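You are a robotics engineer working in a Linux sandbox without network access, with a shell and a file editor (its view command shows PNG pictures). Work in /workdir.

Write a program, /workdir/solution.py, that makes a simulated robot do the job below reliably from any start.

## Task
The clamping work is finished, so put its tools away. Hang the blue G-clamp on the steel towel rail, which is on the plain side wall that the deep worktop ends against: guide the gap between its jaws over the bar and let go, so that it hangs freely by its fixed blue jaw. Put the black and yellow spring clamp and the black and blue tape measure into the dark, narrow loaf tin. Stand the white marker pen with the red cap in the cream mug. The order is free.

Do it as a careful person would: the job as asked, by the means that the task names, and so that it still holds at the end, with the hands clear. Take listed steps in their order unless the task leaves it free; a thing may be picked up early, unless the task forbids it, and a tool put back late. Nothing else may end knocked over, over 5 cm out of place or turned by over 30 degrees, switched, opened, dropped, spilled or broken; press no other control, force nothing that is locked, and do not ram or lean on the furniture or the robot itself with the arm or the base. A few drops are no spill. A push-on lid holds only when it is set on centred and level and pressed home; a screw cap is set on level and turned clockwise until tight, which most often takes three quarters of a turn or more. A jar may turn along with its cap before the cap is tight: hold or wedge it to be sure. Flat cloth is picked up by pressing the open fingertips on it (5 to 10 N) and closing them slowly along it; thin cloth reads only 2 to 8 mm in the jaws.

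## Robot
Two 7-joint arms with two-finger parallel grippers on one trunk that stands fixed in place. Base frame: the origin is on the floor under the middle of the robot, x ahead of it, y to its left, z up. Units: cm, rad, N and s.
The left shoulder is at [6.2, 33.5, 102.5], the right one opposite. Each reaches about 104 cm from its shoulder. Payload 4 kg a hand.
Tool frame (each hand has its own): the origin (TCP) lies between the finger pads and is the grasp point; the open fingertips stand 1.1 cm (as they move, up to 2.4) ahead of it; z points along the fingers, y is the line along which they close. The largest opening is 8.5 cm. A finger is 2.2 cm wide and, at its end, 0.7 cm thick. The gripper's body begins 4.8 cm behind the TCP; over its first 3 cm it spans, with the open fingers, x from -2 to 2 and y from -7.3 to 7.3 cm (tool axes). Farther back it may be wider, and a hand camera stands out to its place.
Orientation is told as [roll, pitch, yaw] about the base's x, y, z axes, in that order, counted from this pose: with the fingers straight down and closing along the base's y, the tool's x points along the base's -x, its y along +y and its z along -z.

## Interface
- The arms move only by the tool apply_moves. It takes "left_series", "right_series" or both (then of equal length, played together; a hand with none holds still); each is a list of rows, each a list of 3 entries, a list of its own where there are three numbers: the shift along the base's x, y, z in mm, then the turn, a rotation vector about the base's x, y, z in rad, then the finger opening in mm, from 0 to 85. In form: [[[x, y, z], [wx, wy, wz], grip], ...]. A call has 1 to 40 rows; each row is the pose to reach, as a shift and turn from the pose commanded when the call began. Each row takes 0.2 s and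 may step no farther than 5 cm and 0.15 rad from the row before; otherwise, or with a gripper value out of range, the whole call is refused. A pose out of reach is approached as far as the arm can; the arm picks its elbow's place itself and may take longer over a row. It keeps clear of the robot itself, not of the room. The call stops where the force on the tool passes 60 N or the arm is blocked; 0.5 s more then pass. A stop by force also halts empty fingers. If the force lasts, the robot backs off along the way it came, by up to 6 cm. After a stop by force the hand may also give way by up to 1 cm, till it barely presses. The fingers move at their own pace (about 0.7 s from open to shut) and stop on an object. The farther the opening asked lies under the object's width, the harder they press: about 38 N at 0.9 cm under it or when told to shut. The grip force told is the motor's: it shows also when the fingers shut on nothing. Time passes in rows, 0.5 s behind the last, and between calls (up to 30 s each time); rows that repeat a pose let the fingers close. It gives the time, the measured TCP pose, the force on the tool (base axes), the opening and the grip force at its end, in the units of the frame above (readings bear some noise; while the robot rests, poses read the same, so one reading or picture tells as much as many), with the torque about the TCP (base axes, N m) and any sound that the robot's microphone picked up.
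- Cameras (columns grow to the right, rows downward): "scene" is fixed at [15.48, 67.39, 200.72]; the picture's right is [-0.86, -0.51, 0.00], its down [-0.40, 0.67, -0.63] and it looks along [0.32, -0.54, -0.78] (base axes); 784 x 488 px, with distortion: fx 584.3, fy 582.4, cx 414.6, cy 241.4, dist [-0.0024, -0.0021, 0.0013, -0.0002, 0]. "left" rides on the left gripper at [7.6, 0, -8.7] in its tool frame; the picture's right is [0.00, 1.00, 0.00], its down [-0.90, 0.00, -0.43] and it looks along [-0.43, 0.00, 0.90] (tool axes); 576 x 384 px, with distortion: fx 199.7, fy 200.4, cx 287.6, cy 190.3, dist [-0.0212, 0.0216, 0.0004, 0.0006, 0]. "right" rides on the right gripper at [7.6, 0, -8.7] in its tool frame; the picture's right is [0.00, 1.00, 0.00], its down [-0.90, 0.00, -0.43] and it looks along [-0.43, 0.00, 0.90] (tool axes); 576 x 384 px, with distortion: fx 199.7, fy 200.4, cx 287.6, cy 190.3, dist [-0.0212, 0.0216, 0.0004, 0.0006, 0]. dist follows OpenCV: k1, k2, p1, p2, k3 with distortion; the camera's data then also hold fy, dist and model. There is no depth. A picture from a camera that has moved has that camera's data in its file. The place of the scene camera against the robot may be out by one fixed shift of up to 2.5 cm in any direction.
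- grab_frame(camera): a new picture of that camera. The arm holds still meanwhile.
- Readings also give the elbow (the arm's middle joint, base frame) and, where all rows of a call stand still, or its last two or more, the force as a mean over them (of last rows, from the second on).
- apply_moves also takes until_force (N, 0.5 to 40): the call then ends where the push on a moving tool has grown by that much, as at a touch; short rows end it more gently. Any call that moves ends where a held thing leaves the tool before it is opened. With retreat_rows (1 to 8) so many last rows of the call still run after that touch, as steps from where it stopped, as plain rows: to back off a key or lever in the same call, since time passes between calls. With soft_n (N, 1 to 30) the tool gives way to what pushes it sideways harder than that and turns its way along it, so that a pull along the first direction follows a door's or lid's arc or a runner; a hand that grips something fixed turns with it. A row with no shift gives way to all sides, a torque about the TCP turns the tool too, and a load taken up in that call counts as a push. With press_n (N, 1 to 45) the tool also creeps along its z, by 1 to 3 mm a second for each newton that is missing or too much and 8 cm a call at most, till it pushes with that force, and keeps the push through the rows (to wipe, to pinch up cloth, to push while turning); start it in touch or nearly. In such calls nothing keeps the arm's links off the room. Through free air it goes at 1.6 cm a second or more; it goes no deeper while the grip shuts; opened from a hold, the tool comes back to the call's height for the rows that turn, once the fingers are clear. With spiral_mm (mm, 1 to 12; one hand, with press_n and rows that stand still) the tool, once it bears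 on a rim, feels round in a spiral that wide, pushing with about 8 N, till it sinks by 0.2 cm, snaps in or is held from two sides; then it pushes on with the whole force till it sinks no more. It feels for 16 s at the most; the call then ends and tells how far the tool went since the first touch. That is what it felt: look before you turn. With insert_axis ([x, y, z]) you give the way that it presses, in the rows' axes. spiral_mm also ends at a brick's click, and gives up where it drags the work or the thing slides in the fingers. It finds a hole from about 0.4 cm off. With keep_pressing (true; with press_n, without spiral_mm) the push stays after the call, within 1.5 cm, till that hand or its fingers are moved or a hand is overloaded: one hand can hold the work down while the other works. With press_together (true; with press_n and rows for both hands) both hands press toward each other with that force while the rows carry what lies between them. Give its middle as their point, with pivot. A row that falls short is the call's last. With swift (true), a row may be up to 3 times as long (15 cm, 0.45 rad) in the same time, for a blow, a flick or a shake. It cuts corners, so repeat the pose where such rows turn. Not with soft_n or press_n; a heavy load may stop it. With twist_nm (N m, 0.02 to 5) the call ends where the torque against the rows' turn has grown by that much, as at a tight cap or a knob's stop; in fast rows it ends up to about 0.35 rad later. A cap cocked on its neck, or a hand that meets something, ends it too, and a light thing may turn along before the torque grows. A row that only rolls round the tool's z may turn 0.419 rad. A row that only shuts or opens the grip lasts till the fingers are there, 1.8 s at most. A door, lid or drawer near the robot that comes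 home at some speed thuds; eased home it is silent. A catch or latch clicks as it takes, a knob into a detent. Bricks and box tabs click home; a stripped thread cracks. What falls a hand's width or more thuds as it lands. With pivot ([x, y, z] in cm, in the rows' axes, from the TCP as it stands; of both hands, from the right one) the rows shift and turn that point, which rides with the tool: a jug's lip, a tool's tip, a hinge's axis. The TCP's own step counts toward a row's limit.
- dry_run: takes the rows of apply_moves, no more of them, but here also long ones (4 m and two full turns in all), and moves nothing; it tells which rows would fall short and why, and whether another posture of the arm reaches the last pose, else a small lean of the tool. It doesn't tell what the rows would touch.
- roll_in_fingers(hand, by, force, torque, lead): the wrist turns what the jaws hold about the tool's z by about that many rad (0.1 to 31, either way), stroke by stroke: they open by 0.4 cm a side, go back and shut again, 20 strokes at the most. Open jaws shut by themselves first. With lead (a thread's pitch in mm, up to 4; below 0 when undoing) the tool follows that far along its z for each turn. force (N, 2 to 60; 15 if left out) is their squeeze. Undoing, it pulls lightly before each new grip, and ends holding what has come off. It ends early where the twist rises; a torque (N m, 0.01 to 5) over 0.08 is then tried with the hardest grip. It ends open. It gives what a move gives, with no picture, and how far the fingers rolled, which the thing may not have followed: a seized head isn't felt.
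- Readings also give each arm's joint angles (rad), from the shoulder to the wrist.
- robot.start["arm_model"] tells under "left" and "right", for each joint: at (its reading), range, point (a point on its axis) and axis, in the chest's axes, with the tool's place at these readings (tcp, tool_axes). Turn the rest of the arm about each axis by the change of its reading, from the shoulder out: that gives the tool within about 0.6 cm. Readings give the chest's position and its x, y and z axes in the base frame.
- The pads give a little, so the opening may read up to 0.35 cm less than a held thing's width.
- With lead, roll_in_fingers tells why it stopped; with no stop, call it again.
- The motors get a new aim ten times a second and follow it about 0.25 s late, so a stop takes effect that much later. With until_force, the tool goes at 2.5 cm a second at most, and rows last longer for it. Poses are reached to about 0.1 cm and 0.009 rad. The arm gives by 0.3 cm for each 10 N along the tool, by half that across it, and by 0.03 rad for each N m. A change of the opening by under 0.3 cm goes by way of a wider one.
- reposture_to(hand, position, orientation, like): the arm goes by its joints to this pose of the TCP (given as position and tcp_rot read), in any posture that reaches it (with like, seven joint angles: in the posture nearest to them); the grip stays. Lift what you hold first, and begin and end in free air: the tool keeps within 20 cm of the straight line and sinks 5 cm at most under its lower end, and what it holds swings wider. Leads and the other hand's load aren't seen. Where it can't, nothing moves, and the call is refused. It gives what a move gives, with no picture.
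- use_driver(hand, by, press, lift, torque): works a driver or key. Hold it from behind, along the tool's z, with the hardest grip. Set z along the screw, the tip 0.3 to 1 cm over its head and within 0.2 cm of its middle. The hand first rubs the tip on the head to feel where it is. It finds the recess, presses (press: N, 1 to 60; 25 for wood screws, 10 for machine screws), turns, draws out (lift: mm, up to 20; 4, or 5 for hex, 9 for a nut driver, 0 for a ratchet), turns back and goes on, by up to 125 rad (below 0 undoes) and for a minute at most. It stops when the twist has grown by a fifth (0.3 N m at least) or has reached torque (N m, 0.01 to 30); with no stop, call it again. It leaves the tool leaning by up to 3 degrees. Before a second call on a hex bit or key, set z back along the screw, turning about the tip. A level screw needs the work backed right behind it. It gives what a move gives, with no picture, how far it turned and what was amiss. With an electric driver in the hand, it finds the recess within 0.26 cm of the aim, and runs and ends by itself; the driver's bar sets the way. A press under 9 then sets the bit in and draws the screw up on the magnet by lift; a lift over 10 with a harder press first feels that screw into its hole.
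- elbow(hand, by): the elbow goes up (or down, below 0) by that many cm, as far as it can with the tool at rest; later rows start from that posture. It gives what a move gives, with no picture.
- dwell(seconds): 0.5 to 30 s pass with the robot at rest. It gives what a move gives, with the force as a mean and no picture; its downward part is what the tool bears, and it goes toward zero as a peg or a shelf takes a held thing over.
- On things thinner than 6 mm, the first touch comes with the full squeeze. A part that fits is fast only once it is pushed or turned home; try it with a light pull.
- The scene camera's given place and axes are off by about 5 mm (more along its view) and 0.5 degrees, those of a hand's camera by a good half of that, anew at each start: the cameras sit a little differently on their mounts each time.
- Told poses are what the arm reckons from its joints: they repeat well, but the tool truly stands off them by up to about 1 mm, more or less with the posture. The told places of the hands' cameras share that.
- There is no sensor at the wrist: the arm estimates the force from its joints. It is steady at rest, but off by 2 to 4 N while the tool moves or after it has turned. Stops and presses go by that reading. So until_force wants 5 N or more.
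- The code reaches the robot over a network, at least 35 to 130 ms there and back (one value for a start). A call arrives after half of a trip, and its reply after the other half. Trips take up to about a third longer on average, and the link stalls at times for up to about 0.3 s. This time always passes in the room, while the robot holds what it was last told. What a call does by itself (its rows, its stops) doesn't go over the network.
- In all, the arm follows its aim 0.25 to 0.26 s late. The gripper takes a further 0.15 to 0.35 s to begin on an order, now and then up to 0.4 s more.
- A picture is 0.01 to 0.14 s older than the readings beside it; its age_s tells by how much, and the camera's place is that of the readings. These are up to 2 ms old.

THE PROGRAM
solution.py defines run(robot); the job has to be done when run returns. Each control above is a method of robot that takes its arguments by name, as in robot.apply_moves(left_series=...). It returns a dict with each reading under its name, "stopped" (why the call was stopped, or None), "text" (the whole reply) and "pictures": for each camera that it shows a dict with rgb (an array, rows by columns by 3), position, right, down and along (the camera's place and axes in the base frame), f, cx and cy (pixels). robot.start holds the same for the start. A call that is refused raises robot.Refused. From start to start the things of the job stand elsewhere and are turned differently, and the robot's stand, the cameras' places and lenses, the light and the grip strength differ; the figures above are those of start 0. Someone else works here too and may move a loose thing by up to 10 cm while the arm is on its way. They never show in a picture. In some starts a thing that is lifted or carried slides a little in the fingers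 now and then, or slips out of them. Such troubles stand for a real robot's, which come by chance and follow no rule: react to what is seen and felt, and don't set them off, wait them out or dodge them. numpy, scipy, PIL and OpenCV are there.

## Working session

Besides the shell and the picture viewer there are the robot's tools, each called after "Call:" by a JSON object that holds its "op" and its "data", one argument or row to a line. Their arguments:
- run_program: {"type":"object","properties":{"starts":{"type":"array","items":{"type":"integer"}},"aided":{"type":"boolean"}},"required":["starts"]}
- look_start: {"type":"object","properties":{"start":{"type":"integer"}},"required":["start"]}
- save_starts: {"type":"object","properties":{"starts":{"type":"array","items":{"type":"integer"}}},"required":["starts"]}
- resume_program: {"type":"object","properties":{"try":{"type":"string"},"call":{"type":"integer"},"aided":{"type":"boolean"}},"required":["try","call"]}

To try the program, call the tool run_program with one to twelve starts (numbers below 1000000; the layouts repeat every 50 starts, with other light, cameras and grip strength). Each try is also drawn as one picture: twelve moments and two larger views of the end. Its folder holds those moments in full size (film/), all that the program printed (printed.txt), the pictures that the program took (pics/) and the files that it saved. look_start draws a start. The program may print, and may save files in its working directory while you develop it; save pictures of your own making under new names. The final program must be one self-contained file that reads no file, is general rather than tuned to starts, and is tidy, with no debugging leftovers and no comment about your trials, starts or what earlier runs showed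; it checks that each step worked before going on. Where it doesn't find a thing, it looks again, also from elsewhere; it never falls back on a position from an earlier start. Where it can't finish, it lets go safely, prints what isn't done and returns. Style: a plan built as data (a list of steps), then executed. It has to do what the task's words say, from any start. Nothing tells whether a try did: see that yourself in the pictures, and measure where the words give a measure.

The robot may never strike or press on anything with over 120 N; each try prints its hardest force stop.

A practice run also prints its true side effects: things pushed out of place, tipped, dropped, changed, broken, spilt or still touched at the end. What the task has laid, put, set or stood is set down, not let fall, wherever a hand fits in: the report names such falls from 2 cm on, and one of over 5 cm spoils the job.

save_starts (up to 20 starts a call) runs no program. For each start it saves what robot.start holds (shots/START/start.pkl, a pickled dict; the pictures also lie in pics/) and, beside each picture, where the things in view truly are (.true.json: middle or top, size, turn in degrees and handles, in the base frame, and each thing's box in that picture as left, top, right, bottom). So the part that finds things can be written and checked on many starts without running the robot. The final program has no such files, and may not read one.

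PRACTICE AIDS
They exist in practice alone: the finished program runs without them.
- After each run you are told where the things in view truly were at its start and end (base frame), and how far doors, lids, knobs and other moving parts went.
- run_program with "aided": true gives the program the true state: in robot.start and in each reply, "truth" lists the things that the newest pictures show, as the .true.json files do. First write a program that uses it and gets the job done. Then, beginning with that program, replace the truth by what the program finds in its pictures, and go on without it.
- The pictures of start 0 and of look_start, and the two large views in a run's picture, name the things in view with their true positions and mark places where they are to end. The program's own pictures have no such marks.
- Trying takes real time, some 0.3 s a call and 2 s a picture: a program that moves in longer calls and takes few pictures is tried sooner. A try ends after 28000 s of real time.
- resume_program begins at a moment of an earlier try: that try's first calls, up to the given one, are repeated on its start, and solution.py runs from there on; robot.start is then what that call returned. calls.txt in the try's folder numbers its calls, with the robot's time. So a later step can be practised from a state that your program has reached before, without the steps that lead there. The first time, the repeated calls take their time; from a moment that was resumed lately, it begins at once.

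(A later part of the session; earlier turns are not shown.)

View /workdir/view/o.png

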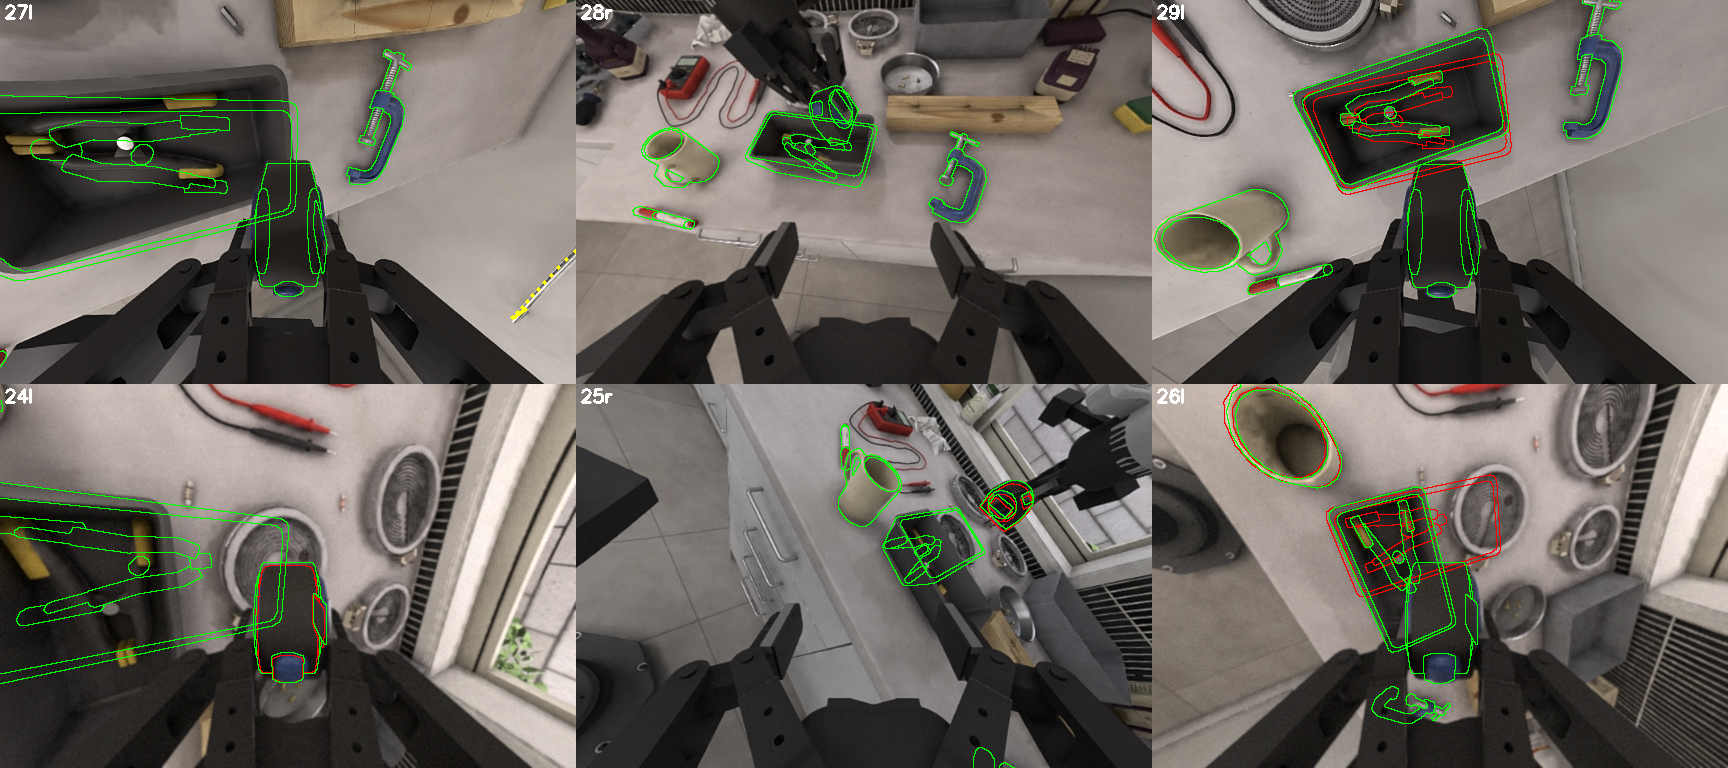

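```bash
cd /workdir; ls; wc -l src/*.py; cat src/i_eyes.py
```

```text
build.sh
creep.py
dev.py
dev_hooks.py
dist.py
drops.py
ds1.py
e1.py
e2.py
e3.py
e4.py
ed.py
exp1.py
exp2.py
exp3.py
exp4.py
exp5.py
exp_a.py
exp_d.py
exp_s.py
exp_t.py
g40.sh
gmap.py
gseq.py
holds.py
land.py
lane.py
lib.py
mkres.py
mont.py
only_g.py
ov.py
pics
runs
sb.sh
shots
solution.py
src
src_019
src_022
src_030
src_032
start0
stats.py
stats2.py
strn.py
study.py
t1.py
t10.py
t11.py
t12.py
t2.py
t3.py
t4.py
t5.py
t6.py
t7.py
t8.py
t9.py
tab.py
tconf.py
tdrag.py
tin.py
tin2.py
tp1.py
tp2.py
tp3.py
tp4.py
tr.sh
tr1.py
tsh.py
tsh2.py
ttilt.py
tv1.py
tv2.py
tv3.py
tv4.py
view
wid.py
xlib.py
   209 src/a_geometry.py
   176 src/b_robot.py
   154 src/c_shapes.py
   245 src/d_vision.py
    81 src/e_rail.py
   138 src/f_rig.py
   203 src/g_scene.py
   625 src/h_planner.py
   138 src/i_eyes.py
   428 src/j_job.py
  2397 total


# ------------------------------------------------------------ keeping watch

SEEK_ORDER = [G_CLAMP, MUG, SPRING_CLAMP, TAPE, TIN, MARKER]
WITHIN_REACH = np.array([(x, y) for x in (15, 45, 75, 105) for y in range(-105, 106, 30)
                         if 15 < np.hypot(x - 6, abs(y) - 33) < 100], float)
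SURE = 0.45
CLEAR_LEAD = 0.35
NEAREST_LOOK = {TIN: 23.0}


class Eyes:
    """Brings the scene and the loads up to date from pictures."""

    def __init__(self, rig, scene):
        self.rig, self.scene = rig, scene
        self.rail_views = []

    def others(self, name):
        held = [(SHAPES[load.name], self.rig.held(hand)) for hand, load in self.rig.loads.items() if load.name != name]
        return self.scene.others(name) + held

    def expected(self, name, picture):
        """How well a picture bears out the pose in which a thing is thought to rest."""
        pose = self.scene.poses[name]
        return close_patch(picture, SHAPES[name], pose, self.others(name)).judge(pose)

    def spot(self, name, picture, lead=0.05):
        """The match for a resting thing where it is thought to be, unless one nearby is better by the lead."""
        shape, pose, others = SHAPES[name], self.scene.poses[name], self.others(name)
        there, near = settle(shape, picture, pose, others), seek(shape, picture, [pose[:2, 3]], 13, others)
        if name in self.scene.taken_from:
            there, near = (prop_up(shape, picture, each, others) for each in (there, near))
        merely_cut_off = 0.3 < there.visible < near.visible - 0.15 and there.match > near.match
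        return near if near.pose is not None and near.rank > there.rank + lead and not merely_cut_off else there

    def scan(self, picture, places):
        """Seeks the things that are missing around the places, and fits them again among their neighbours."""
        held = [load.name for load in self.rig.loads.values()]
        missing = [name for name in SEEK_ORDER if name not in self.scene.poses and name not in held]
        for name in missing * 2:
            if name in self.scene.poses:
                sighting = settle(SHAPES[name], picture, self.scene.poses[name], self.others(name))
            else:
                sighting = seek(SHAPES[name], picture, places, 16, self.others(name))
            if sighting.merit > SURE and self.scene.on_worktop(sighting.pose[:2, 3]):
                self.scene.move(name, sighting.pose)

    def refresh(self, picture, reach=50, whole=0.85):
        """Fixes the loose things that a hand's camera sees whole and from above, and tells their names.

        whole is the share of a thing that has to show. A poorer view counts only where it shows that a thing has been moved.
        """
        fixed = []
        for name in [name for name in SEEK_ORDER if name in self.scene.poses and name not in self.scene.homes]:
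            pose = self.scene.poses[name]
            line = picture.eye - carry(pose, SHAPES[name].centre[None])[0]
            if NEAREST_LOOK.get(name, 0) < np.linalg.norm(line) < reach:
                sighting = self.spot(name, picture)
                if sighting.visible > whole and sighting.merit > SURE and unit(line)[2] > 0.74:
                    self.scene.move(name, sighting.pose)
                    self.scene.doubted.discard(name)
                    fixed.append(name)
                elif (sighting.merit > SURE and displacement(SHAPES[name], pose, sighting.pose) > 3
                      and sighting.rank > self.expected(name, picture).rank + 0.25):
                    self.scene.move(name, sighting.pose)
                    self.scene.doubted.add(name)
        return fixed

    def confirm(self, name, pictures, tolerance):
        """Whether a resting thing is where it is thought to be; None if no picture shows that place well."""
        pose = self.scene.poses[name]
        views = [(self.expected(name, picture), picture) for picture in pictures
                 if np.linalg.norm(picture.eye - pose[:3, 3]) > NEAREST_LOOK.get(name, 0)]
        expected, picture = max(views, key=lambda view: view[0].visible, default=(Sighting(), None))
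        if expected.visible < 0.55:
            return None
        sighting = self.spot(name, picture, CLEAR_LEAD)
        offset = (sighting.pose - pose)[:3, 3]
        across = np.linalg.norm(np.cross(offset, unit(picture.eye - pose[:3, 3])))
        stays = max(across, np.linalg.norm(offset) / 2.5) < tolerance or sighting.rank < expected.rank + 0.1
        return bool(stays and sighting.match > 0.3)

    def fit_load(self, hand, pictures):
        """Finds how a held thing sits in the fingers. It can slide and turn between the pads; a heavy one can also twist them."""
        load, tool = self.rig.loads[hand], self.rig.tool(hand)
        shape, believed = SHAPES[load.name], self.rig.held(hand)
        pads = tool @ shift(0, 0, fingertip(self.rig.opening(hand)) - 0.8)
        turns, freedoms = turn(Y, np.radians([0, -15, 15, -35, 35, -60, 60, -90, 90])), [0, 2, 4]
        if shape.weight > 3:
            turns, freedoms = np.concatenate([turns, turn(X, np.radians([-20, 20, -45, 45, -80, 80]))]), [0, 2, 4, 3, 5]
        seeds = pads @ turns @ inverse(pads) @ believed
        patches = [close_patch(picture, shape, seeds[:3], self.others(load.name)) for picture in pictures]

        def score(pose):
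            slip, angle = apart(inverse(pads) @ pose @ inverse(believed) @ pads, np.eye(4))
            return sum(patch.fit(pose) for patch in patches) - shape.radius * (0.08 * slip ** 2 + 0.5 * angle ** 2)

        pose = max((polish(score, seed, pads, freedoms[:4]) for seed in seeds), key=score)
        pose = polish(score, pose, pads, freedoms, step=0.4)
        if score(pose) > score(believed) + 0.1 * shape.radius:
            load.pose = inverse(tool) @ pose

    def add_rail_view(self, picture, afresh):
        """Fits the rail to this and the earlier views, and tells whether this one bears it out."""
        views = self.rail_views + [RailView(picture)]
        results = [fit_rail(views, self.scene.rail)] if self.scene.rail is not None else []
        if afresh:
            joints = [self.rig.arms[hand].chain(self.rig.joints(hand))[0] for hand in HANDS]
            results.append(find_rail(views, np.vstack(joints + [pose[:3, 3] for pose in self.scene.poses.values()])))
        pose, supports = max(results, key=lambda result: sum(result[1]))
        if supports[-1] > SURE:
            near = [view for view in views if np.linalg.norm(view.picture.eye - pose[:3, 3]) < 75]
            self.rail_views = near[-4:] if len(near) > 1 else views
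            self.scene.set_rail(pose)
        return supports[-1] > SURE

    def at_home(self, name, home, picture):
        """Whether a picture shows the thing at home; if so, its pose there is noted."""
        self.refresh(picture)
        shape, others = SHAPES[name], self.others(name)
        if home == TIN:
            sighting = seek(shape, picture, [self.scene.poses[TIN][:2, 3]], 10, others, WORKTOP + TIN_FLOOR)
            tin = SHAPES[TIN].parts[0].box.at(self.scene.poses[TIN])
            inside = sighting.pose is not None and tin.distance(carry(sighting.pose, shape.middles)).max() < 1
        else:
            seeds = self.scene.settled_poses(name, home)
            patch = close_patch(picture, shape, seeds, others)
            seed = max(seeds, key=patch.fit)
            patch = close_patch(picture, shape, seed, others)
            sighting = patch.judge(polish(lambda pose: patch.fit(pose) - 0.2 * displacement(shape, seed, pose) ** 2,
                                          seed, seed, list(range(6)), step=0.4))
            inside = displacement(shape, seed, sighting.pose) < 4
        if not (inside and sighting.merit > 0.25):
            return False
        self.scene.poses[name], self.scene.homes[name] = sighting.pose, home
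        return True
```

```bash
cd /workdir; cat src/j_job.py
```

```text
# ------------------------------------------------------------------ the job

TOUCH = 9.0
DRAG_FORCE = 22.0
ATTEMPTS = 5
RAIL_LOOKS = [(48, (0, 0.8, 0.6)), (34, (0.3, 1, 0.1)), (32, (-0.3, 0.5, 1)), (36, (-0.3, 1, 0.4)), (36, (0.3, 0.7, 0.8))]
HOME_LOOKS = {RAIL: [(0.8, 1, 0.3), (-0.8, 1, 0.3)], TIN: [(0, 0, 1), (0.3, 0.2, 1)], MUG: [(0.4, 0, 1), (-0.4, 0, 1)]}
# How far beyond its reckoned place of rest a load is lowered, and how far before it a touch is taken for that place.
LANDINGS = {RAIL: (1.5, 1.3), TIN: (0.7, 1.5), MUG: (1.2, 2.5), SPARE_PLACE: (2.0, 5.0)}
SQUARE = np.array([(x, y, 0) for x in (-1, 0, 1) for y in (-1, 0, 1)], float)


class Job:
    """Carries out the steps of the plan."""

    def __init__(self, robot):
        self.rig, self.scene = Rig(robot), Scene()
        self.planner, self.eyes = Planner(self.rig, self.scene), Eyes(self.rig, self.scene)
        self.ways_out = {hand: [] for hand in HANDS}
        self.rough, self.landings = {}, []

    def carry_out(self, step):
        """Tries a step until it works, and tells whether it did."""
        for _ in range(ATTEMPTS):
            try:
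                for hand in HANDS:
                    self.withdraw(hand)
                step.action(self, *step.subjects)
                return True
            except Exception as setback:
                print(f"{step.title}: {setback}")
                if isinstance(setback, Dropped):
                    self.scene.last_seen[setback.name] = setback.pose
                if isinstance(setback, DeadEnd):
                    break
        return False

    # Moving

    def is_near(self, stroke):
        distance, angle = apart(self.rig.tool(stroke.hand), stroke.keys[0])
        return distance < 4 and angle < 0.25 and abs(self.rig.joints(stroke.hand) - stroke.posture).max() < 0.4

    def go(self, stroke):
        """Brings a hand to the beginning of a stroke."""
        if self.is_near(stroke):
            if max(np.array(apart(self.rig.tool(stroke.hand), stroke.keys[0])) * [1, 15]) > 0.3:
                self.rig.slide(stroke.hand, stroke.keys[:1])
            return
        route = self.planner.route(stroke.hand, stroke.posture)
        if route is None:
            raise Blocked(f"no free way was found for the {stroke.hand} arm")
        self.rig.swing(stroke.hand, route, stroke.keys[0])

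    def park(self, hand):
        """Parks an arm, and first the other one if that is in its way."""
        try:
            self.go(self.planner.parked[hand])
        except Blocked:
            self.go(self.planner.parked[other(hand)])
            self.go(self.planner.parked[hand])

    def open_free_hands(self):
        for hand in HANDS:
            if hand not in self.rig.loads:
                self.rig.set_grip(hand, WIDE_OPEN)

    def feel(self, hand, pose, leeway=0.5, step=1.0, touch=TOUCH):
        """Moves in where it may touch, noting the way out; a touch is welcome only within leeway of the pose."""
        self.ways_out[hand].insert(0, self.rig.tool(hand))
        touched = self.rig.slide(hand, [pose], step, touch)
        short = apart(self.rig.tool(hand), pose)[0]
        if touched and short > leeway:
            raise Setback(f"the {hand} hand met something {short:.1f} cm before its aim")
        return touched

    def withdraw(self, hand):
        """Takes a hand's way out; if that is cut short, its end is kept for one more try."""
        way = self.ways_out[hand]
        if way:
            self.ways_out[hand] = way[1:][-1:]
            self.rig.slide(hand, way, step=1.5)
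            self.ways_out[hand] = []

    def view(self, points, distance, direction, leeway=np.pi, **options):
        """Takes a picture of the points with the hand that is best placed for it, an empty one if possible."""
        self.open_free_hands()
        strokes = [self.planner.viewpoint(hand, points, distance, direction, leeway) for hand in HANDS]
        burdens = {hand: 0.8 + 0.4 * self.rig.weight(hand) for hand in self.rig.loads}
        stroke = min(filter(None, strokes), key=lambda stroke: stroke.cost + burdens.get(stroke.hand, 0), default=None)
        if stroke:
            self.go(stroke)
            return self.rig.look(stroke.hand, **options)

    # Finding things

    def survey(self):
        """Gets a rough idea of the room from the scene camera, with the arms in two places."""
        for _ in range(2):
            picture = self.rig.look("scene")
            self.eyes.scan(picture, WITHIN_REACH)
            if self.scene.rail is None:
                self.eyes.add_rail_view(picture, afresh=True)
            self.stand_clear()
        self.rough = dict(self.scene.poses)

    def look_round(self):
        """Seeks the rail with the hands' cameras, from the middle of the room outward."""
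        for heading in np.radians([-60, -110, -20, 60, 110, 20]):
            outward = turn(Z, heading)
            points = carry(shift(30, 0, 110) @ outward @ shift(55 * X), 15 * SQUARE)
            picture = self.view(points, 55, 0.8 * Z - outward[:3, 0], masking_loads=True)
            if picture and self.eyes.add_rail_view(picture, afresh=True):
                return
        raise Setback("the rail was not seen in any direction")

    def locate_rail(self):
        """Fixes the rail from three near views."""
        if not self.eyes.rail_views:
            self.look_round()
        good = 0
        for distance, direction in RAIL_LOOKS:
            picture = self.view(self.scene.landmarks(RAIL), distance, self.scene.rail[:3, :3] @ direction, masking_loads=True)
            if picture and self.eyes.add_rail_view(picture, afresh=good < 2):
                good += 1
            if good == 3:
                self.scene.doubted.discard(RAIL)
                return
        self.eyes.rail_views = []
        raise Setback("the hands' cameras did not bear out the place of the rail")

    def locate(self, name):
        """Fixes a resting thing from above, searching for it if it is not where it was thought to be."""
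        if name == RAIL:
            return self.locate_rail()
        for looks, place in enumerate(self.search_places(name)):
            if name in self.scene.poses:
                picture = self.view(self.scene.landmarks(name), 32, Z, leeway=0.6)
            else:
                picture = self.view(np.r_[place, WORKTOP] + 12 * SQUARE, 42, Z)
            if picture is None:
                continue
            if name in self.scene.poses and self.eyes.spot(name, picture).match < SURE:
                self.scene.forget(name)
            self.eyes.scan(picture, place + 28 * SQUARE[:, :2])
            if name in self.eyes.refresh(picture, whole=max(0.85 - 0.08 * looks, 0.55)):
                return
        raise DeadEnd(f"the {name} was not found")

    def search_places(self, name):
        """Where to look for a thing: where it is thought to be, else ever farther from where it was last seen."""
        known = [self.scene.last_seen[name]] if name in self.scene.last_seen else list(self.scene.poses.values())
        origin = np.mean([pose[:2, 3] for pose in known] or [(60, 0)], axis=0)
        places = sorted([origin, *WITHIN_REACH], key=lambda place: (not self.scene.on_worktop(place), np.linalg.norm(place - origin)))
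        if name not in self.scene.poses:
            self.eyes.scan(self.rig.look("scene"), WITHIN_REACH)
        for _ in range(8):
            yield self.scene.poses[name][:2, 3] if name in self.scene.poses else places.pop(0)

    def check_place(self, name, pictures, tolerance):
        """Makes sure that a thing still rests where it did, with the scene camera if the pictures do not show it."""
        stays = self.eyes.confirm(name, pictures, tolerance)
        if stays is None:
            stays = self.eyes.confirm(name, [self.rig.look("scene")], 2.2)
        if stays is False:
            self.scene.doubted.add(name)
            raise Setback(f"the {name} is no longer where it was")

    def locate_things(self):
        """Fixes every thing with a hand's camera, and learns from that how far the scene camera is out."""
        self.scene.doubted |= set(SEEK_ORDER)
        for name in sorted(SEEK_ORDER, key=lambda name: (name not in self.scene.poses, name != TIN)):
            if name in self.scene.doubted:
                self.locate(name)
            errors = [self.scene.poses[each][:3, 3] - pose[:3, 3] for each, pose in self.rough.items()
                      if each in self.scene.poses and each not in self.scene.doubted]
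            if len(errors) > 2:
                self.rig.scene_shift = np.median(errors, axis=0) * [1, 1, 0]

    # Taking hold

    def hover(self, name, home, moves):
        """Brings a hand over a thing and looks, until the planned stroke fits what it sees."""
        for _ in range(4):
            stroke, load = self.planner.approach(name, home, moves)
            planned = self.scene.poses[name]
            self.park(other(stroke.hand))
            self.go(stroke)
            picture = self.rig.look(stroke.hand)
            self.eyes.refresh(picture, reach=35)
            sighting = self.eyes.spot(name, picture, CLEAR_LEAD)
            if sighting.match < SURE or sighting.visible < 0.5:
                self.locate(name)
                continue
            self.scene.move(name, sighting.pose)
            bound = slice(None if load else 4)
            stroke.keys[bound] = sighting.pose @ inverse(planned) @ stroke.keys[bound]
            if displacement(SHAPES[name], planned, sighting.pose) < 2 and self.planner.still_clear(stroke, name):
                return stroke, load
        raise Setback(f"the {name} was never where the hand had aimed")

    def pinch(self, stroke, name):
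        """Shuts the fingers, and opens them again if they do not stop at the thing's width."""
        self.rig.set_grip(stroke.hand, 0.0)
        width = self.rig.opening(stroke.hand)
        if not -0.75 < width - stroke.width < 0.6:
            self.rig.set_grip(stroke.hand, stroke.opening)
            raise Setback(f"the fingers shut to {width:.1f} cm where the {name} should be {stroke.width:.1f} cm wide")
        return width

    def fetch(self, name, home):
        """Picks a thing up from the worktop, after sliding it to a better place if need be."""
        for moves in range(8):
            if name in self.scene.doubted or name not in self.scene.poses:
                self.locate(name)
            self.scene.doubted.add(name)
            self.open_free_hands()
            stroke, load = self.hover(name, home, moves)
            self.rig.set_grip(stroke.hand, stroke.opening)
            self.feel(stroke.hand, stroke.keys[1])
            self.check_place(name, [self.rig.look(stroke.hand)], 1.0)
            if load:
                return self.lift(stroke, load)
            self.slide_thing(stroke, name)
        raise DeadEnd(f"the {name} could not be slid within easy reach")

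    def slide_thing(self, stroke, name):
        """Pinches a thing, or hooks it with the shut fingers, and slides it along the worktop."""
        hand, (_, _, start, *way, _) = stroke.hand, stroke.keys
        self.scene.doubted.add(name)
        self.feel(hand, start, leeway=0.7, step=0.4)
        if stroke.opening:
            self.pinch(stroke, name)
        try:
            for pose in way:
                if self.rig.slide(hand, [pose], 1.0, DRAG_FORCE):
                    break
        finally:
            pose = self.scene.taken_from[name] = self.scene.poses[name]
            self.scene.move(name, shift((start - way[0])[2, 3] * Z) @ self.rig.tool(hand) @ inverse(start) @ pose)
            self.ways_out[hand] = [shift(4 * Z) @ self.rig.tool(hand), self.planner.above(hand, self.rig.tool(hand)[None])[0]]
            self.rig.set_grip(hand, stroke.opening)
        self.withdraw(hand)

    def lift(self, stroke, load):
        """Pinches a thing and raises it; it is laid down again if it turns in the fingers."""
        name, hand, (_, _, grasp, *rising, high) = load.name, stroke.hand, stroke.keys
        self.planner.tried_holds[name].append((load.pose, stroke.width))
        self.feel(hand, grasp, leeway=0.7, step=0.4)
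        width = self.pinch(stroke, name)
        self.scene.taken_from[name] = self.scene.poses.pop(name)
        self.rig.loads[hand] = load
        self.ways_out[hand] = [high]
        self.rig.slide(hand, rising, step=1.0)
        if abs(self.rig.opening(hand) - width) > 0.45:
            self.rig.slide(hand, rising[::-1] + [grasp], 1.0, TOUCH)
            del self.rig.loads[hand]
            self.rig.set_grip(hand, stroke.opening)
            raise Setback(f"the {name} turned in the fingers and was laid down again")
        self.withdraw(hand)

    def hand_over(self, giving, taking, load):
        """Passes a thing to the other hand, for a grasp that suits its home."""
        giver, taker = giving.hand, taking.hand
        name, planned = load.name, taking.keys[1] @ load.pose
        self.open_free_hands()
        self.go(giving)
        self.go(taking)
        self.eyes.fit_load(giver, [self.rig.look(hand) for hand in HANDS])
        if displacement(SHAPES[name], planned, self.rig.held(giver)) > 3:
            raise Setback(f"the {name} has shifted in the fingers")
        before, grasp = self.rig.held(giver) @ inverse(planned) @ taking.keys
        self.rig.set_grip(taker, taking.opening)
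        self.feel(taker, before)
        self.feel(taker, grasp, leeway=0.8)
        self.pinch(taking, name)
        self.rig.loads = {taker: load}
        self.ways_out = {taker: [], giver: [giving.keys[1]]}
        self.rig.set_grip(giver, giving.opening)
        self.withdraw(giver)

    # Putting down

    def plan_delivery(self, home):
        """The stroke that takes the load home, after passing it between the hands where that is better."""
        for passes_left in (2, 1, 0):
            hand, = self.rig.loads
            self.park(other(hand))
            self.eyes.fit_load(hand, [self.rig.look(hand)])
            stroke = self.planner.place(hand, home)
            limit = stroke.cost if stroke else np.inf
            passing = self.planner.handover(hand, home, limit, last=passes_left == 1) if passes_left and limit > HANDOVER_COST + 1.5 else None
            if not passing:
                break
            self.hand_over(*passing)
        if not stroke:
            raise DeadEnd(f"the {hand} hand has no way to the {home} in this grasp")
        return stroke

    def post_watcher(self, stroke, home):
        """Has the free hand look across the plane in which the load can slip, at the load and its home."""
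        watcher, load = other(stroke.hand), self.rig.loads[stroke.hand]
        points = np.vstack([carry(self.rig.held(stroke.hand), SHAPES[load.name].middles[::2]), self.scene.landmarks(home)])
        across = stroke.keys[0][:3, 1] * [1, 1, 0]
        across *= np.sign(across @ (self.rig.arms[watcher].shoulder - points.mean(axis=0)))
        self.open_free_hands()
        post = self.planner.viewpoint(watcher, points, 36, across + 0.9 * Z, beside=stroke)
        if post:
            self.go(post)

    def line_up(self, stroke, home):
        """Brings the load before its home and corrects its aim by what the cameras show there."""
        hand = stroke.hand
        self.go(stroke)
        if home in SHAPES:
            self.post_watcher(stroke, home)
        for _ in range(4):
            pictures = [self.rig.look(each) for each in HANDS]
            self.eyes.fit_load(hand, pictures)
            if home in SHAPES:
                self.check_place(home, pictures, 1.2)
            stroke = self.planner.place(hand, home, stroke)
            if not stroke:
                raise Setback(f"the {hand} hand has no way to the {home} any more")
            arrived = self.is_near(stroke)
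            self.go(stroke)
            if arrived:
                return stroke
        raise Setback("the load kept shifting in the fingers")

    def let_go(self, stroke, home):
        """Lowers the load until it is borne, opens the fingers and draws the hand back."""
        hand, (_, entry, low, rest, back, away) = stroke.hand, stroke.keys
        name, (beyond, early) = self.rig.loads[hand].name, LANDINGS[home]
        early += 0.6 * self.landings.count(name) * (home != RAIL)
        self.landings.append(name)
        self.scene.doubted.add(home)
        self.feel(hand, entry)
        self.feel(hand, low)
        borne = self.feel(hand, shift(-beyond * Z) @ rest, leeway=beyond + early, step=0.2, touch=6.0)
        if home == RAIL and not borne:
            raise Setback("the rail did not take the clamp's weight")
        if home in SHAPES:
            self.check_place(home, [self.rig.look(each) for each in HANDS], 2.0)
        self.scene.doubted.discard(home)
        self.scene.poses[name] = self.scene.last_seen[name] = self.rig.held(hand)
        self.scene.homes[name] = home
        del self.rig.loads[hand]
        self.ways_out[hand] = [self.rig.tool(hand) @ inverse(rest) @ back, away]
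        self.rig.set_grip(hand, stroke.opening)
        self.withdraw(hand)

    def deliver(self, home):
        self.let_go(self.line_up(self.plan_delivery(home), home), home)

    def is_home(self, name, home):
        """Looks whether a thing that was last seen near its home is there, from a second side if need be."""
        frame = self.scene.rail if home == RAIL else self.scene.poses[home]
        if name in self.scene.last_seen and cdist([self.scene.last_seen[name][:2, 3]], self.scene.landmarks(home)[:, :2]).min() < 11:
            for direction in HOME_LOOKS[home]:
                points = self.scene.landmarks(name if home == RAIL and name in self.scene.poses else home)
                picture = self.view(points, 30, frame[:3, :3] @ direction)
                if self.eyes.at_home(name, home, picture or self.rig.look("scene")):
                    return True
        self.scene.forget(name)
        return False

    # The steps of the plan

    def put_away(self, name, home):
        if home in self.scene.doubted or (home in SHAPES and home not in self.scene.poses):
            self.locate(home)
        if not self.rig.loads:
            if (name in self.scene.homes or name not in self.scene.poses) and self.is_home(name, home):
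                return
            self.fetch(name, home)
        self.deliver(home)
        if not self.is_home(name, home):
            raise Setback(f"the pictures do not show the {name} at the {home}")

    def empty_hands(self):
        """Sets down what is still held, where it was taken from."""
        for name in [load.name for load in self.rig.loads.values()]:
            self.deliver(SPARE_PLACE)
            self.scene.forget(name)

    def stand_clear(self):
        for hand in HANDS:
            self.park(hand)


@dataclass
class Step:
    title: str
    action: callable
    subjects: tuple = ()


PLAN = [
    Step("survey the room", Job.survey),
    Step("locate the towel rail", Job.locate_rail),
    Step("locate the things on the worktop", Job.locate_things),
    Step("put the spring clamp into the loaf tin", Job.put_away, (SPRING_CLAMP, TIN)),
    Step("put the tape measure into the loaf tin", Job.put_away, (TAPE, TIN)),
    Step("stand the marker pen in the mug", Job.put_away, (MARKER, MUG)),
    Step("hang the G-clamp on the towel rail", Job.put_away, (G_CLAMP, RAIL)),
    Step("take the hands clear", Job.stand_clear),
]
LET_GO_SAFELY = Step("set down what is held", Job.empty_hands)


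def run(robot):
    job, waiting = Job(robot), PLAN
    for _ in range(3):
        failed = []
        for step in waiting:
            if not job.carry_out(step):
                failed.append(step)
                if not job.carry_out(LET_GO_SAFELY):
                    print("Not done:", "; ".join(each.title for each in [LET_GO_SAFELY] + waiting[waiting.index(step):]))
                    return
        if not failed:
            print("All the tools are put away.")
            return
        waiting = [step for step in PLAN if step in failed or step is PLAN[-1]]
    print("Not done:", "; ".join(step.title for step in failed))
```

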